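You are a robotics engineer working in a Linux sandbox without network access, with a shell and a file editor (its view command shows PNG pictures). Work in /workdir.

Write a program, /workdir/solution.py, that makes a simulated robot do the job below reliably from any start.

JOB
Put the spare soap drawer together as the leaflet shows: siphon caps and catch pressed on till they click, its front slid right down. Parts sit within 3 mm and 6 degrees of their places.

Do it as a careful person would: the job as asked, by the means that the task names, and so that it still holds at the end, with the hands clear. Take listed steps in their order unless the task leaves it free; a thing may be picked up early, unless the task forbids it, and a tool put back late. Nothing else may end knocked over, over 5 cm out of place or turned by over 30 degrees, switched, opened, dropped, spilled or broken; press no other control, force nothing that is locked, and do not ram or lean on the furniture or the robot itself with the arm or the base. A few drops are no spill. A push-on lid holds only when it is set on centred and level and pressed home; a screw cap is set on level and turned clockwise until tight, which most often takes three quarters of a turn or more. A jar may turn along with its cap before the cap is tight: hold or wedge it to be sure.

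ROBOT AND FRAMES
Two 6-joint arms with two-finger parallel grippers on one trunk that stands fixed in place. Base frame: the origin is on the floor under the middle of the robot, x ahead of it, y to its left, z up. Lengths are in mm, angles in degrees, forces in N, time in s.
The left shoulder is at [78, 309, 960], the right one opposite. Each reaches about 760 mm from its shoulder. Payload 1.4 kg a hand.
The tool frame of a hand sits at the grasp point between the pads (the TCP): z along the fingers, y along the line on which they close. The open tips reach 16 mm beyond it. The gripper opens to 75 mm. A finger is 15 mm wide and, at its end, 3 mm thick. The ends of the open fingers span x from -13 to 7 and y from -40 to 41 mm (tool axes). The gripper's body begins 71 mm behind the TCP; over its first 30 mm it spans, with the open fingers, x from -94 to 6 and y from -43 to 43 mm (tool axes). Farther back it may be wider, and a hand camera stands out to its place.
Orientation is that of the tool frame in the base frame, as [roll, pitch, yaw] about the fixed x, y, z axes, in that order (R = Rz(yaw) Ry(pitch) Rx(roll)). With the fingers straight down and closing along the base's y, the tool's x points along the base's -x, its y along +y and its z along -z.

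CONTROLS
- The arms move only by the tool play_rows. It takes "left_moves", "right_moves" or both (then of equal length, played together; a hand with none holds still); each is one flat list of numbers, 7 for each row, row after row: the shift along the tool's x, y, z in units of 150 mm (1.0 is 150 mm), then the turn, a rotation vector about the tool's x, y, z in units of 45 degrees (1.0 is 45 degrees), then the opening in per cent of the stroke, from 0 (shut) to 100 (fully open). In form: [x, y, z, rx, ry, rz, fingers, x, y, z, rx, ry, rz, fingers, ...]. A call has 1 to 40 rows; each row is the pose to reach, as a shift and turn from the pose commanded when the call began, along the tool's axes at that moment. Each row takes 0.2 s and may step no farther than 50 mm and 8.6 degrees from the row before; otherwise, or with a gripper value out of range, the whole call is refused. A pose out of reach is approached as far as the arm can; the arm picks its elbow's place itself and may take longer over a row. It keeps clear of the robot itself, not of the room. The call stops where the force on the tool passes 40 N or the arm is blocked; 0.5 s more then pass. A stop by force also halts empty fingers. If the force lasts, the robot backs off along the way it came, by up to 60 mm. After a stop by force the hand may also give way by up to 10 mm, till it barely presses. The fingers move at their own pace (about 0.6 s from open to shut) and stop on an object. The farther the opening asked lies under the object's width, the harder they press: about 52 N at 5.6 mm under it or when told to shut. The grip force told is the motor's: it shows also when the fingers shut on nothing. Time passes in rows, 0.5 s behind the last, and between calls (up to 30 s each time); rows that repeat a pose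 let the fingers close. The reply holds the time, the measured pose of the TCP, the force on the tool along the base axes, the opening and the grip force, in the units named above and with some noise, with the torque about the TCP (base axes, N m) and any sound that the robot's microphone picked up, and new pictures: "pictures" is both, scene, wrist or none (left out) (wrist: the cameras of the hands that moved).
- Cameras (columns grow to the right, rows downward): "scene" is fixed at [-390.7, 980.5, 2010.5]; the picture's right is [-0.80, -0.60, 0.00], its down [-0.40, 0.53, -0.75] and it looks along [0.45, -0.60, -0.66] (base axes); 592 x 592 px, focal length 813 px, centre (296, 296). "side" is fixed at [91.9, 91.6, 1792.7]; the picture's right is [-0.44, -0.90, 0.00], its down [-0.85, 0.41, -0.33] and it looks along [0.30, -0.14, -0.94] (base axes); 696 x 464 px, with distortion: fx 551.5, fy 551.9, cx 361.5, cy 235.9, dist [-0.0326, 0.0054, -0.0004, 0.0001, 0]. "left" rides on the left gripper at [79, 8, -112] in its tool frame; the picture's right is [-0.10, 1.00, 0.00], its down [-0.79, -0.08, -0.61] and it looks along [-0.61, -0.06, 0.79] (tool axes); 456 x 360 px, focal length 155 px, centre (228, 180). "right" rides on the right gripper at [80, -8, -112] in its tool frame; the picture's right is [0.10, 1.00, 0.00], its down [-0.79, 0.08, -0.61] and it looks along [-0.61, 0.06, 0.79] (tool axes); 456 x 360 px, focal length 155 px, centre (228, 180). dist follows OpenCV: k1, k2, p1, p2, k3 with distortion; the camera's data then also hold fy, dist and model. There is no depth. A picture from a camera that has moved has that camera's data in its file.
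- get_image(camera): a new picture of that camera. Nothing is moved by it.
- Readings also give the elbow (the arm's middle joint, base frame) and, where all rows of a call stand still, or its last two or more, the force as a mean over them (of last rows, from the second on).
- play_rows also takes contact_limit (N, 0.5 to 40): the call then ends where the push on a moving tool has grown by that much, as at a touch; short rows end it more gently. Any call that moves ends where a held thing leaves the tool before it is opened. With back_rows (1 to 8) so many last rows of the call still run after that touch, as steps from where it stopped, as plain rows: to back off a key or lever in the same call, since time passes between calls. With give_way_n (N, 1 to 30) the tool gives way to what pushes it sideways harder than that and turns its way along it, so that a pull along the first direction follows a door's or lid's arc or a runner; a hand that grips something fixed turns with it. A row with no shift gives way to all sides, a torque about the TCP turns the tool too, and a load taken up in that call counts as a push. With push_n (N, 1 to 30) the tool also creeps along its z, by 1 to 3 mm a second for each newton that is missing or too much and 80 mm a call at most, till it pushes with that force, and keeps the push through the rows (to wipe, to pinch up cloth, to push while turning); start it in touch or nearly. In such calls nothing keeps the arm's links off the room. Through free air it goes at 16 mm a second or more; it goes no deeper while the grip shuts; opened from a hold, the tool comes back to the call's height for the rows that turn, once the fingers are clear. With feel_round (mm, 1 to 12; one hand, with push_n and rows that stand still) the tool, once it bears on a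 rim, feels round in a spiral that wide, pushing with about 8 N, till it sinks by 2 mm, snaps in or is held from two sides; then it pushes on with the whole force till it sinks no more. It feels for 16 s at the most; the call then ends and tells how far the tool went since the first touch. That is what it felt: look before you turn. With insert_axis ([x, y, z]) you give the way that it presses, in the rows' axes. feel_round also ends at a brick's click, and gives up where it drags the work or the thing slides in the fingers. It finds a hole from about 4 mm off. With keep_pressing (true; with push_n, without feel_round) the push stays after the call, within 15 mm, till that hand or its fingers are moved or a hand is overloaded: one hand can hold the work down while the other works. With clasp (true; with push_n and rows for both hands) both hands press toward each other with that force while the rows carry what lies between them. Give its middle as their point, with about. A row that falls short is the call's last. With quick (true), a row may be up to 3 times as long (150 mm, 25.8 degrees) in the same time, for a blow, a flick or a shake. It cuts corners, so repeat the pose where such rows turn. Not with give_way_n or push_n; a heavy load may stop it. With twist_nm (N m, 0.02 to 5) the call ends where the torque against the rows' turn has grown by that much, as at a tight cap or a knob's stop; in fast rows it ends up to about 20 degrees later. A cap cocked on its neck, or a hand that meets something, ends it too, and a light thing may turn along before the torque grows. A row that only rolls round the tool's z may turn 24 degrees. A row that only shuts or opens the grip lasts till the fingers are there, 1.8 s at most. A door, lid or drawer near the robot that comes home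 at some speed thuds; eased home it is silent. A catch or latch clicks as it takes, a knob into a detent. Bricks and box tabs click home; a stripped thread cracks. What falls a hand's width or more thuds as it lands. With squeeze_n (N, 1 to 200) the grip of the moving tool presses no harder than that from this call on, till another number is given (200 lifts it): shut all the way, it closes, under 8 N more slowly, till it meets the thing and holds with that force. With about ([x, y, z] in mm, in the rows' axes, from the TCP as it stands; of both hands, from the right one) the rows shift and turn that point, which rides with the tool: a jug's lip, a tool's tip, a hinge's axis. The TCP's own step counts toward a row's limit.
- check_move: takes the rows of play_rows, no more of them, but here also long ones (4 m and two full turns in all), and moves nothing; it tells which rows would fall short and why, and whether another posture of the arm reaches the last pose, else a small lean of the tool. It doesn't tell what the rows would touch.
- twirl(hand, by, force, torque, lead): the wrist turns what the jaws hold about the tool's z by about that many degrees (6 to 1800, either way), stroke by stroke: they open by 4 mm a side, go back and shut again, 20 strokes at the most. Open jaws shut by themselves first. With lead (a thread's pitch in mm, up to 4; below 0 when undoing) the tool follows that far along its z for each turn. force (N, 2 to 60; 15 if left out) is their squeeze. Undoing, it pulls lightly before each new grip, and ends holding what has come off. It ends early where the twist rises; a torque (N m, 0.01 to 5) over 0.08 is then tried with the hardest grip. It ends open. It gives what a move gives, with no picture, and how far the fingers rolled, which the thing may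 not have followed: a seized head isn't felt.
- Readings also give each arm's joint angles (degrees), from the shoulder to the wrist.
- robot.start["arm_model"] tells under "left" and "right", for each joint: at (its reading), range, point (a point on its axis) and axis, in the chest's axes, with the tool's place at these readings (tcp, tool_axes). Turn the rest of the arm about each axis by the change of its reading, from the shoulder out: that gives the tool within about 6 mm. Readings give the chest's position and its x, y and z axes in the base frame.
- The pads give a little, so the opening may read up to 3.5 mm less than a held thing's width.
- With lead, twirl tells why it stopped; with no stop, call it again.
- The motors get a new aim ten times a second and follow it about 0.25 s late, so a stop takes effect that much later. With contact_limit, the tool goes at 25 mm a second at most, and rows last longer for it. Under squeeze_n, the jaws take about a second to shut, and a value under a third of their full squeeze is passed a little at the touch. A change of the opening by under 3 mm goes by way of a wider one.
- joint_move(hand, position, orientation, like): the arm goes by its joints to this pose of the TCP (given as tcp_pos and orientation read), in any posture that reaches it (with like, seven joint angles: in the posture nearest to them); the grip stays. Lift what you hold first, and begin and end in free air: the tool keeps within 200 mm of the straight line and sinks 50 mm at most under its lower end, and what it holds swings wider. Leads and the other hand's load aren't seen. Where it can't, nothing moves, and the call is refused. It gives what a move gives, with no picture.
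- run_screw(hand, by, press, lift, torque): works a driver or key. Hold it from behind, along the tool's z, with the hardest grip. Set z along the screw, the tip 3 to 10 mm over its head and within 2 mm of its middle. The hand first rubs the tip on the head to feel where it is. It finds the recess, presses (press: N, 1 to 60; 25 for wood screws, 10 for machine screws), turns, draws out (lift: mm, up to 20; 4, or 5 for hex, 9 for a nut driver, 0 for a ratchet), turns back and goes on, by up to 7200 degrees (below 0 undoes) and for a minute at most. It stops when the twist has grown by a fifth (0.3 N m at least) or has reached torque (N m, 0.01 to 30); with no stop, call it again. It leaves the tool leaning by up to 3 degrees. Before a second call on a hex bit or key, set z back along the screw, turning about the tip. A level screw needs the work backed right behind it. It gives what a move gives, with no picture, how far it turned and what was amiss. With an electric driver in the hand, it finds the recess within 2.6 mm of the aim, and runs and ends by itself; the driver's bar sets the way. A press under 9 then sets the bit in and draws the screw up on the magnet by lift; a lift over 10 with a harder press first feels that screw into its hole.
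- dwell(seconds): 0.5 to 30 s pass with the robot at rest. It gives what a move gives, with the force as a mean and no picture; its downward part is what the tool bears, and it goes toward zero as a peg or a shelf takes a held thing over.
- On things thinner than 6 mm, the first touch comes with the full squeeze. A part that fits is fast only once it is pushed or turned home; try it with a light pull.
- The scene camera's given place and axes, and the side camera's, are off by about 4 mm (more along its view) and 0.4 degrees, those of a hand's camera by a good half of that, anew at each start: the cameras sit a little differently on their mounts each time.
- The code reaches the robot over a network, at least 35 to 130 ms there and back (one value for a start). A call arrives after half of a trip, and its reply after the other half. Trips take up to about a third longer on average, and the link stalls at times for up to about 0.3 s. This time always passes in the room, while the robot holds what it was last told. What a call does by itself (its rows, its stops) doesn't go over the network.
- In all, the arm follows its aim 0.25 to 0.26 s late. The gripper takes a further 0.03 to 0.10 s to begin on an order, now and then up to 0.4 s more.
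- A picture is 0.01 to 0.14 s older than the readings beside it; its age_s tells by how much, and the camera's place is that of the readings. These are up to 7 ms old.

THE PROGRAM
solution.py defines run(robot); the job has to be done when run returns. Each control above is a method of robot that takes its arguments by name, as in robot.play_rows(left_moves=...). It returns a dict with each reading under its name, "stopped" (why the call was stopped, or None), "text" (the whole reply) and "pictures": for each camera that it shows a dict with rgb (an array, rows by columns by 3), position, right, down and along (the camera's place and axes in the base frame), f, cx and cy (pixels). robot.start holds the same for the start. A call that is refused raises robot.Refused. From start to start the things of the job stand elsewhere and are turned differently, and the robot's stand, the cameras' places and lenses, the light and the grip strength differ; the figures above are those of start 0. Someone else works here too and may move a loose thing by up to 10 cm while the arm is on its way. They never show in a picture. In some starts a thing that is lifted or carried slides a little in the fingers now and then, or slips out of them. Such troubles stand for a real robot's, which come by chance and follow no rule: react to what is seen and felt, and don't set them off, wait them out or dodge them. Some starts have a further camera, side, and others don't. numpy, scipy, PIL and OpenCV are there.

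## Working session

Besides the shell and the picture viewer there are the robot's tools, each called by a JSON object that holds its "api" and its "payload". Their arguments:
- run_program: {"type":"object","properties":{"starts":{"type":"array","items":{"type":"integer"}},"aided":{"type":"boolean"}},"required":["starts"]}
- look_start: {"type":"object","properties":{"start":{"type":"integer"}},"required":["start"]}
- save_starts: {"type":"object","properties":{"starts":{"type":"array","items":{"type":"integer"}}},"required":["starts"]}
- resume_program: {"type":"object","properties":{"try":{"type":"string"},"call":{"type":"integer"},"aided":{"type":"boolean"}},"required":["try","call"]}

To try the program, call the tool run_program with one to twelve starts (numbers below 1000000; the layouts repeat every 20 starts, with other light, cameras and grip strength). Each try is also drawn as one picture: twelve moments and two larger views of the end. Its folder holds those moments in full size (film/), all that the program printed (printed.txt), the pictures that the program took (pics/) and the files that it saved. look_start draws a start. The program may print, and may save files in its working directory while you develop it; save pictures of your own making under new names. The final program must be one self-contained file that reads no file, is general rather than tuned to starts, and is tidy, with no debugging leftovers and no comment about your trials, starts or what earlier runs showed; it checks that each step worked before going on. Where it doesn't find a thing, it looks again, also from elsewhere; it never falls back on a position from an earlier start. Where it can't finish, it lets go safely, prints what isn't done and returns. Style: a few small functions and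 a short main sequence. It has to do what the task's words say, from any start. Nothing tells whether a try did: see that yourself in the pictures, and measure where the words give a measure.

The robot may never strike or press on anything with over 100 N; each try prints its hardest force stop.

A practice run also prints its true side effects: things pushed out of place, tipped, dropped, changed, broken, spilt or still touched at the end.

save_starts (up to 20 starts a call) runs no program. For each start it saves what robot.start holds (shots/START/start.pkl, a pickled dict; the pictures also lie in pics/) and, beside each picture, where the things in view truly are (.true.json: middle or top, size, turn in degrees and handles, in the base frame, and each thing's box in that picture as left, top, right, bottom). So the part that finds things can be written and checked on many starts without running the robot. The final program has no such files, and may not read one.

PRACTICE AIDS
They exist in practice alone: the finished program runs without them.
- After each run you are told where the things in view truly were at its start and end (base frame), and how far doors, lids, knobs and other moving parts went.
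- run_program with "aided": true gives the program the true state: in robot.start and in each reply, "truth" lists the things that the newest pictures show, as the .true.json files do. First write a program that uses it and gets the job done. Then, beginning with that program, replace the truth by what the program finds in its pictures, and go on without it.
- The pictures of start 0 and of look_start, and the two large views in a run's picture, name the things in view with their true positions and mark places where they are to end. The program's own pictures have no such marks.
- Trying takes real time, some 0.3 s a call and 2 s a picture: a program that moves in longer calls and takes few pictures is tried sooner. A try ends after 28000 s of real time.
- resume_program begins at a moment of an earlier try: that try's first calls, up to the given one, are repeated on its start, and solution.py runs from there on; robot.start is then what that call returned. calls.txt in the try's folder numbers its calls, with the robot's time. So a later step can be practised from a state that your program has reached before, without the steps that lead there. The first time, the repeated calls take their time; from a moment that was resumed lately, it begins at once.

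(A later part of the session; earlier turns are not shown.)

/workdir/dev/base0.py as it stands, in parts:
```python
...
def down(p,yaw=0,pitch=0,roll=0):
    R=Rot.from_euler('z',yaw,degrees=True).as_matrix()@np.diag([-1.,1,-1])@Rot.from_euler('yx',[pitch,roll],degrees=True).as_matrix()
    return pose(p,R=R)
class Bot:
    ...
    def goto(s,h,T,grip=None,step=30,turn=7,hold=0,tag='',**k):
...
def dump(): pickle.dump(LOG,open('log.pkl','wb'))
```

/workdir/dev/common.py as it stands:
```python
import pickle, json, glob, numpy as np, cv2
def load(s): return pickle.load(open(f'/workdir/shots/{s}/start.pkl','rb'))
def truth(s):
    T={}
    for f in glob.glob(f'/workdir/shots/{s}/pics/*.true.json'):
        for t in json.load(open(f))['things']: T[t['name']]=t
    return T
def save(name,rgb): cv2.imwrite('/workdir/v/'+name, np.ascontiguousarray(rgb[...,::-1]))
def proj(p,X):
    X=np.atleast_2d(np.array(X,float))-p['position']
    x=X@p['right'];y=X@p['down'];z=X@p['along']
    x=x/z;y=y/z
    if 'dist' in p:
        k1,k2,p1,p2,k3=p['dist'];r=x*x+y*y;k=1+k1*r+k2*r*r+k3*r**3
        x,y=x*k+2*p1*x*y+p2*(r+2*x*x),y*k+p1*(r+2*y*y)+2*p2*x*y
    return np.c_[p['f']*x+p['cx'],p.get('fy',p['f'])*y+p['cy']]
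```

View /workdir/runs/003_start1/film.png

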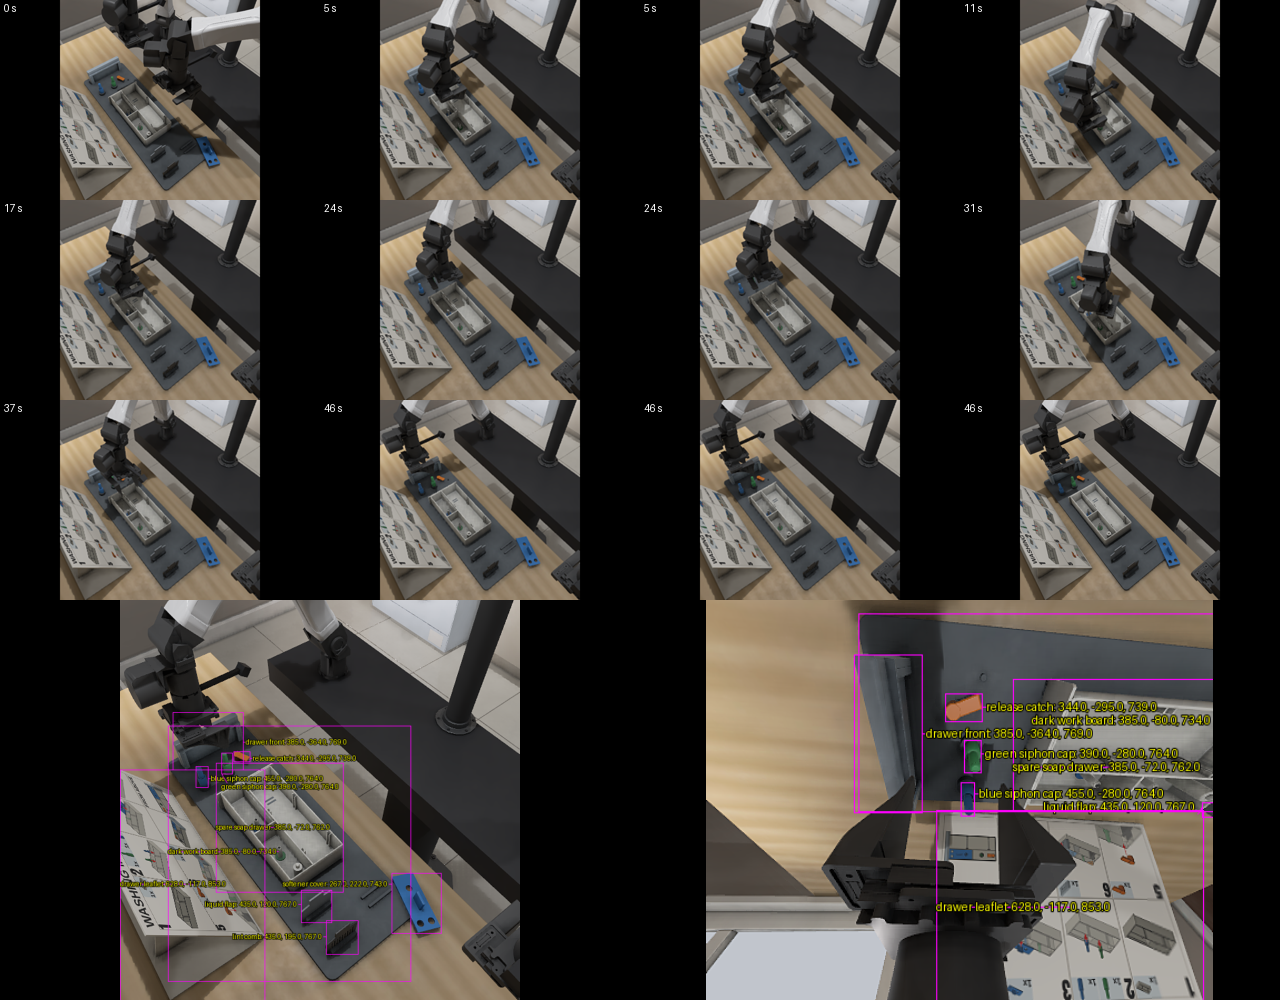

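```bash
cd /workdir/dev; cat >> common.py <<'E'
def log(run):
    f=glob.glob(f'/workdir/runs/{run:03d}_*/log.pkl')[0]
    return pickle.load(open(f,'rb'))
def pics(run,cam=None):
    out=[]
    for e in log(run):
        for c,p in (e[1].get('pictures') or {}).items():
            if cam is None or c in cam: out.append((e[0],c,p,e[1]))
    return out
def grid(ims,n):
    ims=list(ims)
    while len(ims)%n: ims.append(np.zeros_like(ims[0]))
    return np.vstack([np.hstack(ims[i:i+n]) for i in range(0,len(ims),n)])
def up(im,k): return cv2.resize(im,None,fx=k,fy=k,interpolation=cv2.INTER_CUBIC)
E
python3 -c "
from common import *
P=pics(3,['right'])
save('a.png',grid([up(P[i][2]['rgb'][::-1,::-1],2) for i in (3,5,7,9)],2))
"
```

```text
(no output)
```

View /workdir/v/a.png

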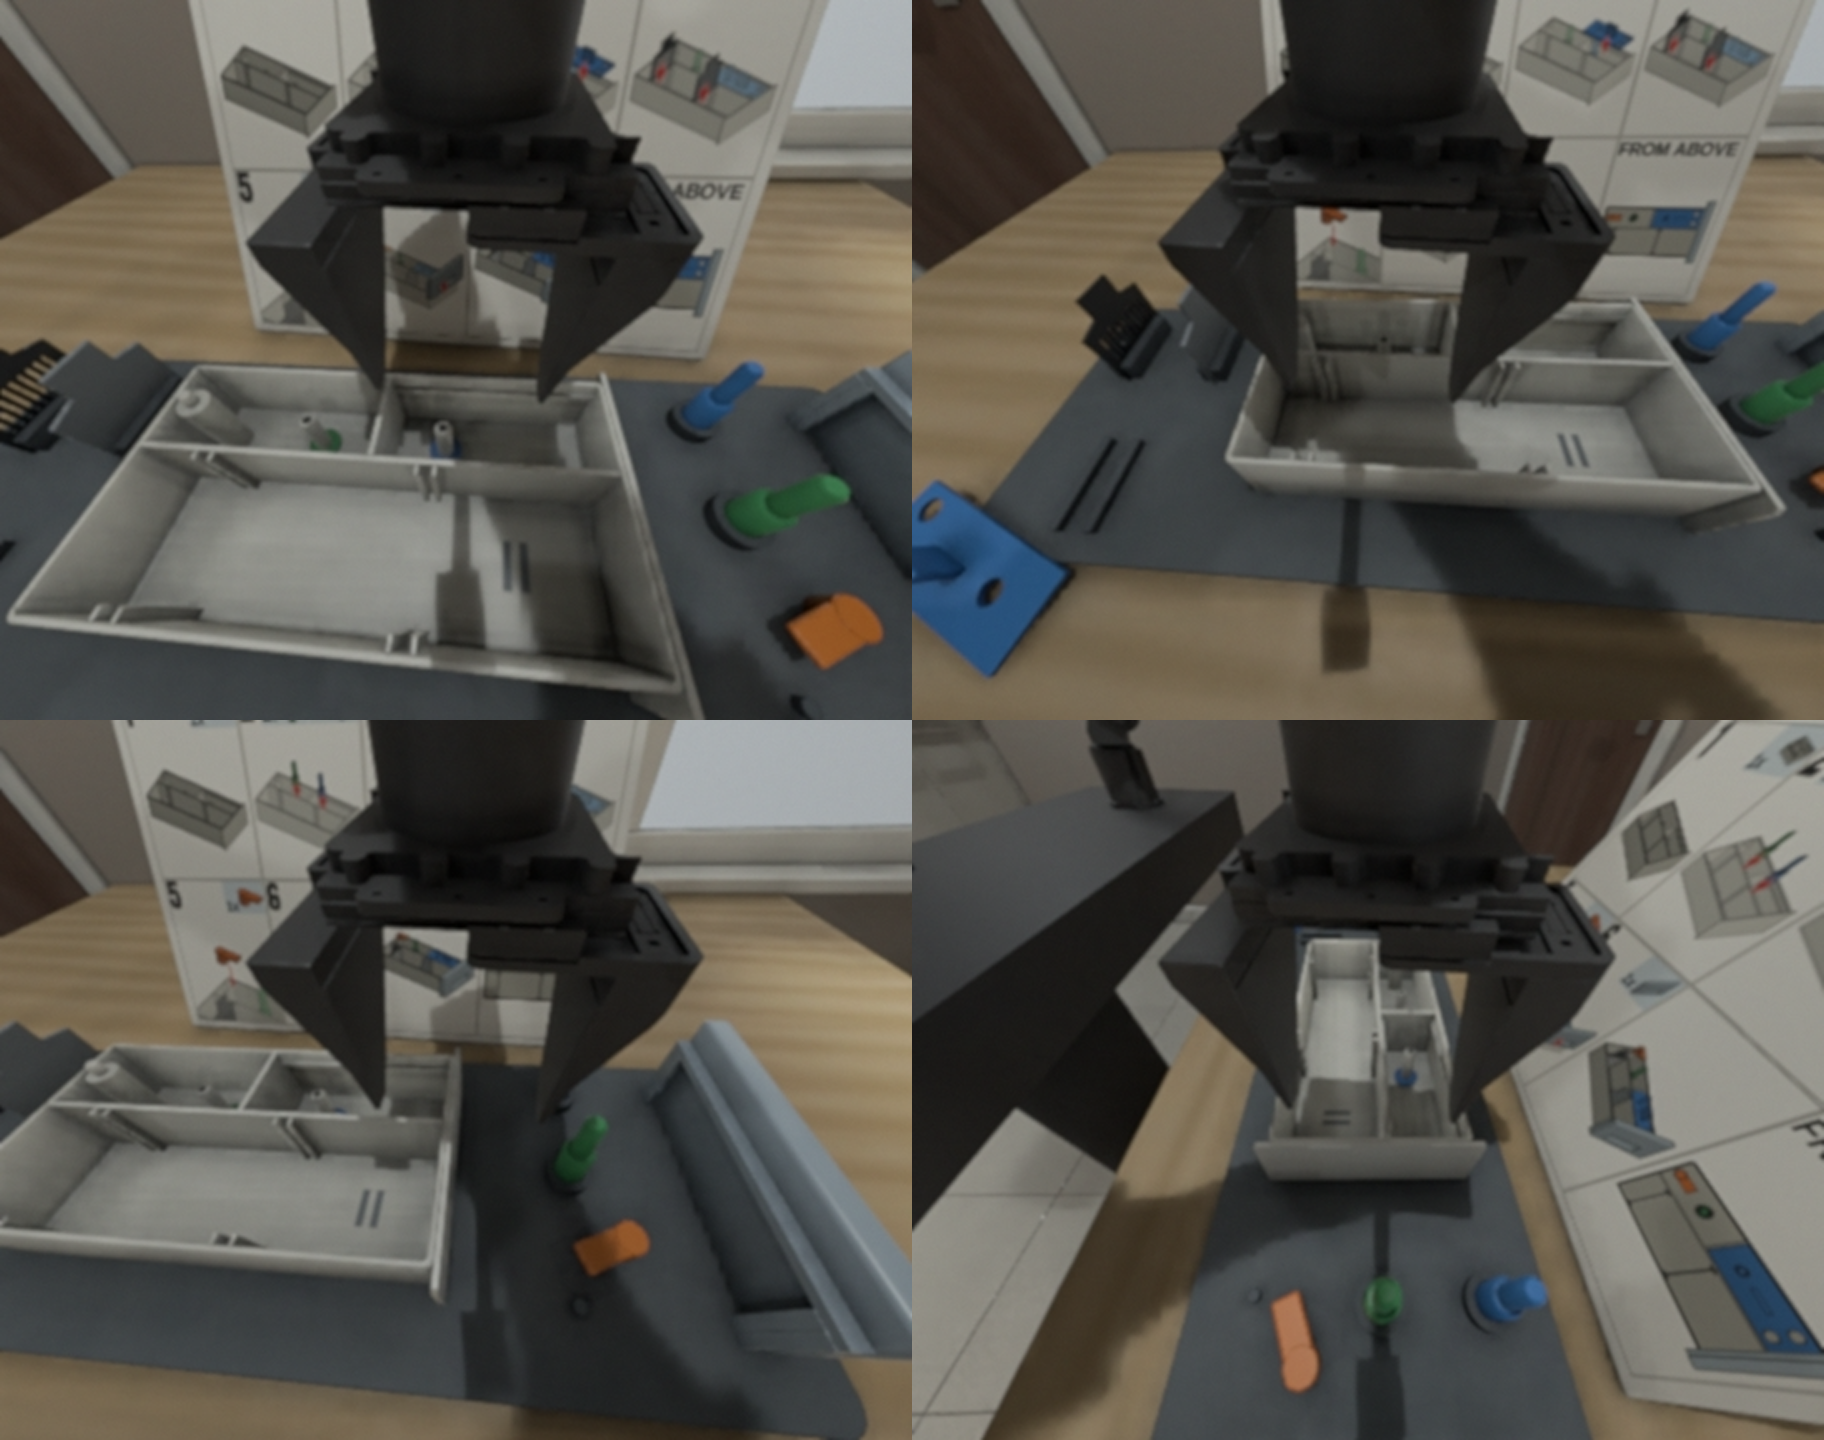

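```bash
cd /workdir/dev; cat >> common.py <<'E'
BOARD={0:(485,-80),6:(435,20),7:(385,70)}
def board(s):
    T=truth(s%20);f=T['liquid flap']['centre'];return np.array([f[0]-50,f[1]-200,730.])
def rectify(p,O,U,V,ur,vr,k):
    u=np.arange(ur[0],ur[1],1/k);v=np.arange(vr[0],vr[1],1/k)
    uu,vv=np.meshgrid(u,v)
    X=np.array(O)+uu.reshape(-1,1)*np.array(U)+vv.reshape(-1,1)*np.array(V)
    q=proj(p,X).reshape(len(v),len(u),2).astype(np.float32)
    return cv2.remap(p['rgb'],q[...,0]-.5,q[...,1]-.5,cv2.INTER_CUBIC)
def ticks(im,ur,vr,k,step=10):
    im=im.copy()
    for u in range(int(np.ceil(ur[0]/step))*step,int(ur[1]),step):
        x=int((u-ur[0])*k);cv2.line(im,(x,0),(x,8),(255,0,0),1)
        if u%(2*step)==0: cv2.putText(im,str(u),(x-10,20),0,.35,(255,255,0),1)
        for v in range(int(np.ceil(vr[0]/step))*step,int(vr[1]),step): cv2.circle(im,(x,int((v-vr[0])*k)),1,(255,0,0),-1)
    for v in range(int(np.ceil(vr[0]/step))*step,int(vr[1]),step):
        y=int((v-vr[0])*k);cv2.putText(im,str(v),(2,y+4),0,.35,(255,255,0),1)
    return im
E
python3 -c "
from common import *
ims=[]
for s,c in [(8,'scene'),(11,'side'),(5,'side')]:
    p=load(s)['pictures'][c]
    ur,vr=(-140,160),(-85,85)
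    ims.append(ticks(rectify(p,board(s)+[0,0,64],[0,1,0],[1,0,0],ur,vr,3.3),ur,vr,3.3))
p=pics(3,['right'])[3][2]
ims.append(ticks(rectify(p,board(1)+[0,0,64],[0,1,0],[1,0,0],ur,vr,3.3),ur,vr,3.3))
save('a.png',grid(ims,2))
"
```

```text
(no output)
```

View /workdir/v/a.png

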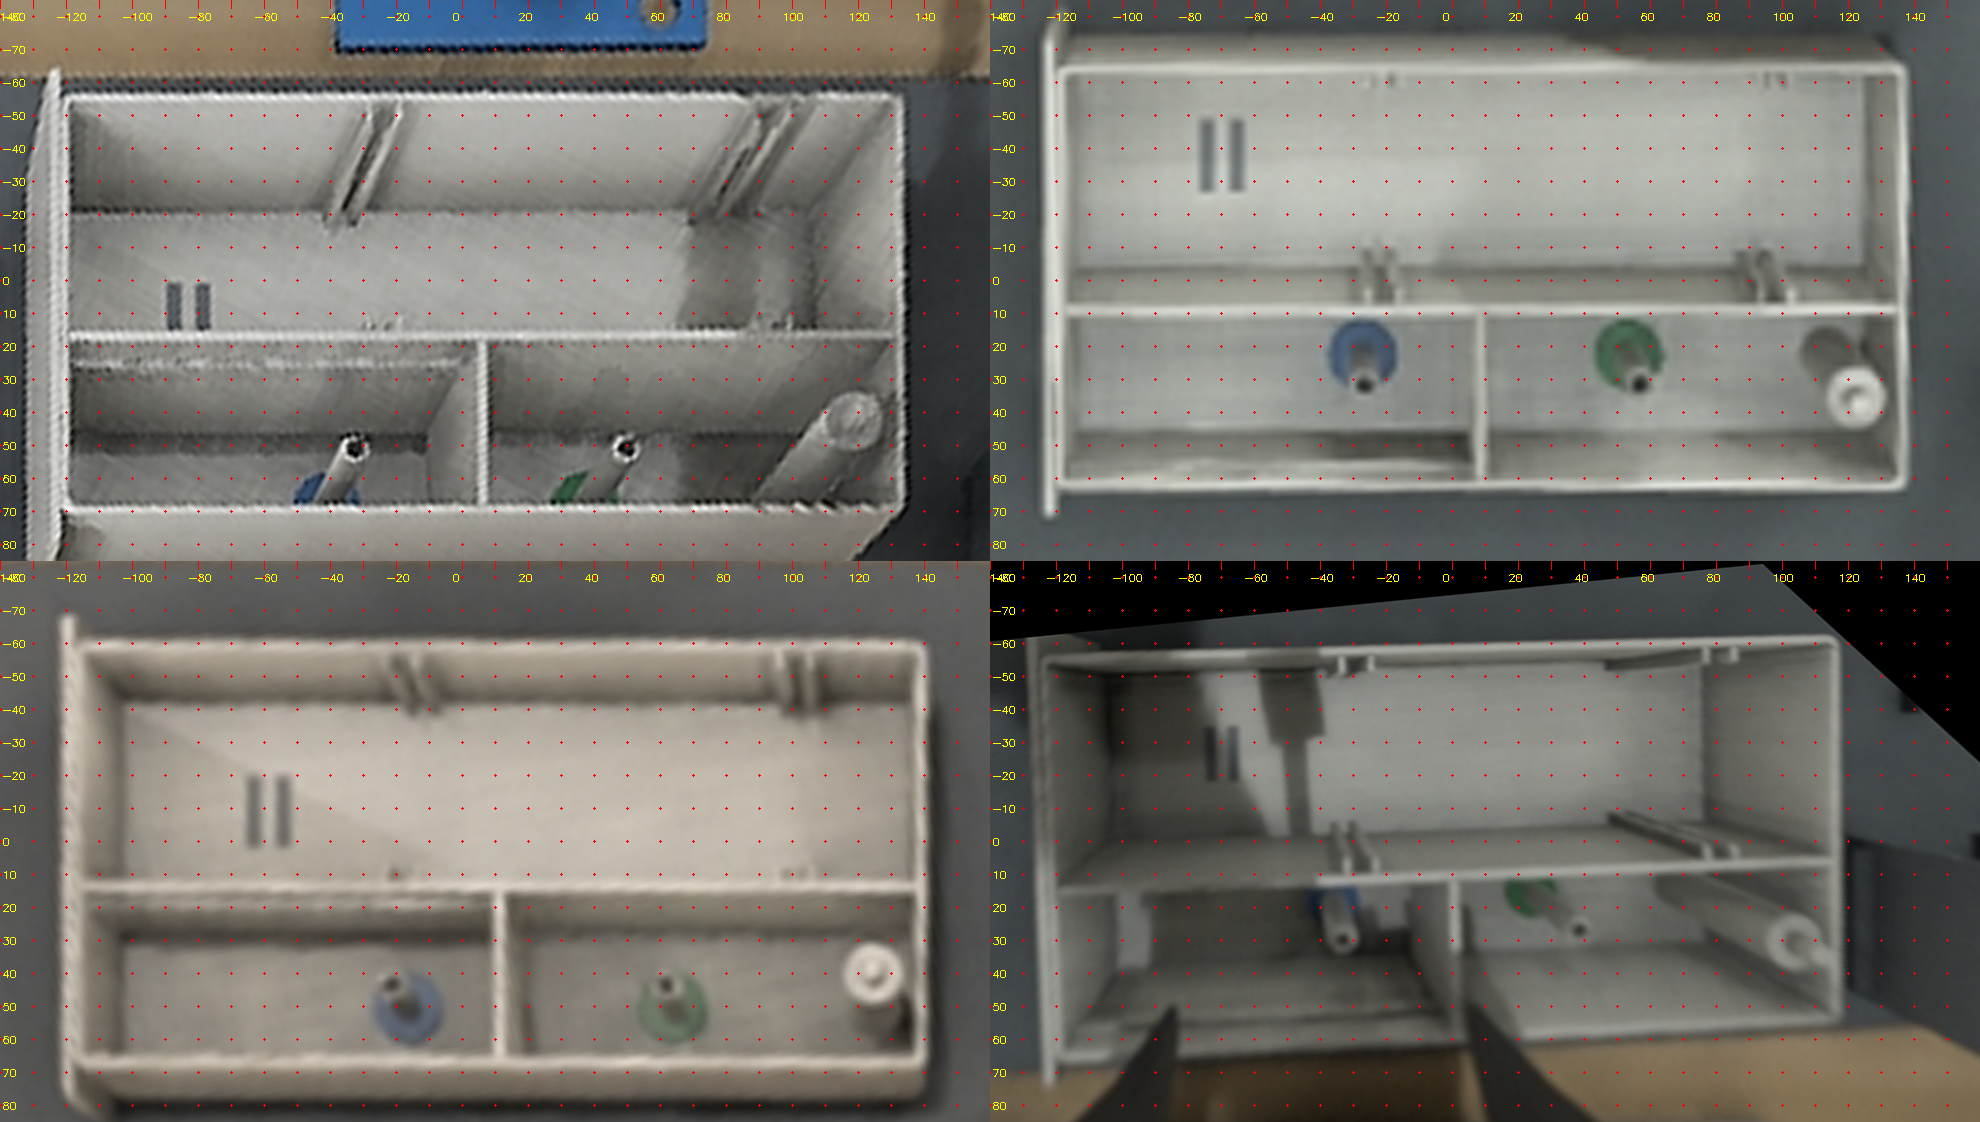

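```bash
cd /workdir/dev; cat > e2.py <<'E'
def run(robot):
    b=Bot(robot)
    B=np.array([385,-30,0.])
    try:
        b.goto('right',down([300,-420,960]),tag='park')
        for p,yaw,pitch in [((0,150,900),0,0),((60,200,840),0,0),((50,240,840),-45,0),((50,230,840),-85,0),((50,150,840),-85,0),((50,170,840),0,0),((50,170,840),45,0),((50,280,840),80,0),((-30,280,830),45,0),((-50,330,810),0,0),((-50,330,810),-60,0),((0,150,850),-60,0),((20,60,830),-85,0),((-20,0,830),-85,0),((20,-60,830),-85,0),((90,100,840),0,-25),((90,20,840),0,-25),((90,-60,840),0,-25)]:
            T=down(B+p,yaw,pitch)
            b.goto('left',T,tag='a')
            r=b.goto('left',T,tag='b',pictures='wrist',hold=1)
        b.goto('left',down([300,420,960]),tag='park')
        for p,yaw,pitch in [((0,-200,900),0,0),((30,-220,850),0,0),((30,-220,850),-45,0),((0,-250,850),-88,0),((0,-220,850),45,0),((0,-260,850),85,0),((0,-330,850),85,0),((0,-330,850),40,0),((0,-290,850),0,0),((-60,-200,835),0,0),((50,-200,850),0,-25),((50,-260,850),0,-25),((30,-120,850),0,-25),((0,-120,840),0,0),((0,-100,840),80,0),((0,-20,840),80,0)]:
            T=down(B+p,yaw,pitch)
            b.goto('right',T,tag='a')
            r=b.goto('right',T,tag='b',pictures='wrist',hold=1)
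        for g in (60,30,0):
            b.goto('right',T,grip=g,tag='g',pictures='wrist',hold=5)
    finally: dump()
E
python3 -c "
exec(open('base0.py').read());print(down([0,0,0],0,-25).round(2))"
cat base0.py e2.py > ../solution.py
```

```text
[[-0.91  0.    0.42  0.  ]
 [ 0.    1.    0.    0.  ]
 [-0.42  0.   -0.91  0.  ]
 [ 0.    0.    0.    1.  ]]
```

{"api": "run_program", "payload": {"starts": [12]}}

```text
start 12: the program ran to its end; ended at 108 s after 73 calls; force stops 0; side effects: none; picture: runs/004_start12/film.png
truly, at the start (base frame, mm): softener cover middle [332.0, 321.0, 741.0], turned -61.0 degrees; liquid flap middle [435.0, 170.0, 767.0], turned -90.0 degrees; lint comb middle [435.0, 245.0, 767.0], turned -90.0 degrees; drawer front middle [385.0, -314.0, 769.0], turned -90.0 degrees; blue siphon cap middle [455.0, -230.0, 764.0], turned -90.0 degrees; green siphon cap middle [390.0, -230.0, 764.0], turned -90.0 degrees; release catch middle [348.0, -237.0, 739.0], turned 121.0 degrees; spare soap drawer middle [385.0, -22.0, 762.0], turned -90.0 degrees; dark work board middle [385.0, -30.0, 734.0], turned -90.0 degrees; drawer leaflet middle [656.0, -113.0, 853.0], turned -91.0 degrees
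truly, at the end (base frame, mm): softener cover middle [332.0, 321.0, 741.0], turned -61.0 degrees; liquid flap middle [435.0, 170.0, 767.0], turned -90.0 degrees; lint comb middle [435.0, 245.0, 767.0], turned -90.0 degrees; drawer front middle [385.0, -314.0, 769.0], turned -90.0 degrees; blue siphon cap middle [455.0, -230.0, 764.0], turned -90.0 degrees; green siphon cap middle [390.0, -230.0, 764.0], turned -90.0 degrees; release catch middle [348.0, -237.0, 739.0], turned 121.0 degrees; spare soap drawer middle [385.0, -22.0, 762.0], turned -90.0 degrees; dark work board middle [385.0, -30.0, 734.0], turned -90.0 degrees; drawer leaflet middle [656.0, -113.0, 853.0], turned -91.0 degrees
rr [-0.1 -0.2 -0.3] [0.1 0.  0.2] F [3.4, 0.4, -0.6] w 75.1 None
a right t 67.7 err [0.3 1.1 0.5] [-0.  -0.   0.1] F [2.4, 0.8, 0.1] w 75.1 None
b right t 68.7 err [-0.2 -0.5  0.2] [-0.  -0.   0.4] F [2.2, 0.1, 0.6] w 75.1 None
a right t 73.2 err [ 0.  -1.4 -0.2] [ 0.1 -0.1  0.6] F [3.1, 0.6, 0.3] w 75.1 None
b right t 74.2 err [-0.1 -0.1 -0.6] [ 0.1 -0.1  0.1] F [2.5, 0.5, -0.1] w 75.1 None
a right t 75.9 err [-0.1  2.6  0.8] [-0.3  0.1 -0.6] F [1.9, 1.0, -0.1] w 75.1 None
b right t 76.9 err [ 1.  -0.4  0.6] [ 0.  -0.  -0.2] F [0.8, 1.3, 0.6] w 75.1 None
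a right t 78.0 err [-0.2 -1.2 -0.7] [ 0.1  0.2 -0. ] F [1.5, 0.6, 0.4] w 75.1 None
b right t 79.0 err [-0.1 -0.8 -0.9] [ 0.1 -0.3  0.1] F [0.7, 0.2, -0.1] w 75.1 None
a right t 81.0 err [-1.4  1.1  3.9] [ 0.5 -0.6 -0.3] F [-3.1, 0.7, 0.5] w 75.1 None
b right t 81.9 err [-0.7  0.2  0. ] [-0.1  0.  -0.1] F [-2.0, -0.3, 0.2] w 75.1 None
a right t 83.7 err [ 1.8 -1.6  0.4] [-0.1 -0.   0.4] F [0.5, 0.9, 0.4] w 75.1 None
b right t 84.6 err [1.8 0.  0.2] [ 0.1 -0.  -0. ] F [-0.3, 0.0, 0.1] w 75.1 None
a right t 86.0 err [-0.3 -1.1 -3.7] [ 0.   0.7 -0. ] F [1.9, -0.3, -0.3] w 75.1 None
b right t 87.0 err [ 0.2  0.7 -0.3] [-0.1 -0.   0. ] F [1.9, -0.8, -1.1] w 75.1 None
a right t 88.3 err [-6.1  1.2 -1.2] [-0.1  0.6 -0.2] F [-0.1, -0.8, -0.1] w 75.1 None
b right t 89.3 err [0.  0.4 2.8] [-0.1 -0.3  0.2] F [-0.9, -0.8, 0.4] w 75.1 None
a right t 90.4 err [ 3.7  0.1 -0.9] [0.7 0.1 0.2] F [0.4, 0.4, -0.1] w 75.1 None
b right t 91.4 err [1.1 0.3 0.3] [-0.1 -0.1 -0. ] F [2.6, -0.1, -0.4] w 75.1 None
a right t 93.0 err [ 0.2 -0.5  3.1] [-0.8 -1.  -0.1] F [-3.0, -1.7, -0.2] w 75.1 None
b right t 93.9 err [ 0.  -0.9  0.8] [ 0.2 -0.  -0.1] F [-1.9, -1.9, 0.3] w 75.1 None
a right t 95.3 err [-1.4  0.5  1.4] [ 0.7 -0.4  0.2] F [-0.7, -0.9, 0.0] w 75.1 None
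b right t 96.2 err [-0.2  1.   0.1] [-0.   0.1  0.1] F [-2.3, -0.4, 0.3] w 75.1 None
a right t 99.2 err [ 1.  -3.  -4.8] [-1.1  0.2  0.5] F [1.9, 2.3, -1.3] w 75.1 None
b right t 100.1 err [-0.5  0.8 -1.1] [-0.2 -0.1 -0.4] F [1.6, 0.6, -0.6] w 75.1 None
a right t 101.3 err [0.3 0.2 7.5] [ 0.6 -0.8 -0.3] F [-3.8, -3.3, -0.7] w 75.1 None
b right t 102.3 err [0.  0.1 0.3] [-0.  -0.   0.1] F [-0.9, -1.4, -0.4] w 75.1 None
g right t 104.0 err [ 0.3 -0.1  0.4] [ 0.2  0.1 -0. ] F [-2.3, -2.0, -0.6] w 44.8 None
g right t 105.8 err [ 0.4 -0.1  0.4] [ 0.2  0.1 -0. ] F [-2.0, -1.7, -0.7] w 22.9 None
g right t 107.6 err [ 0.1  0.  -0.2] [ 0.1  0.1 -0. ] F [-2.5, -1.4, 0.1] w 0.3 None
```

```bash
cd /workdir/dev; python3 -c "
from common import *
P=pics(4,['left'])
save('a.png',grid([up(P[i][2]['rgb'][::-1,::-1][100:],2) for i in (2,4,5,8,10,13)],2))
P=pics(4,['right'])
save('b.png',grid([up(P[i][2]['rgb'][::-1,::-1][100:],2) for i in (4,7,8,10,11,15)],2))
"
```

```text
(no output)
```

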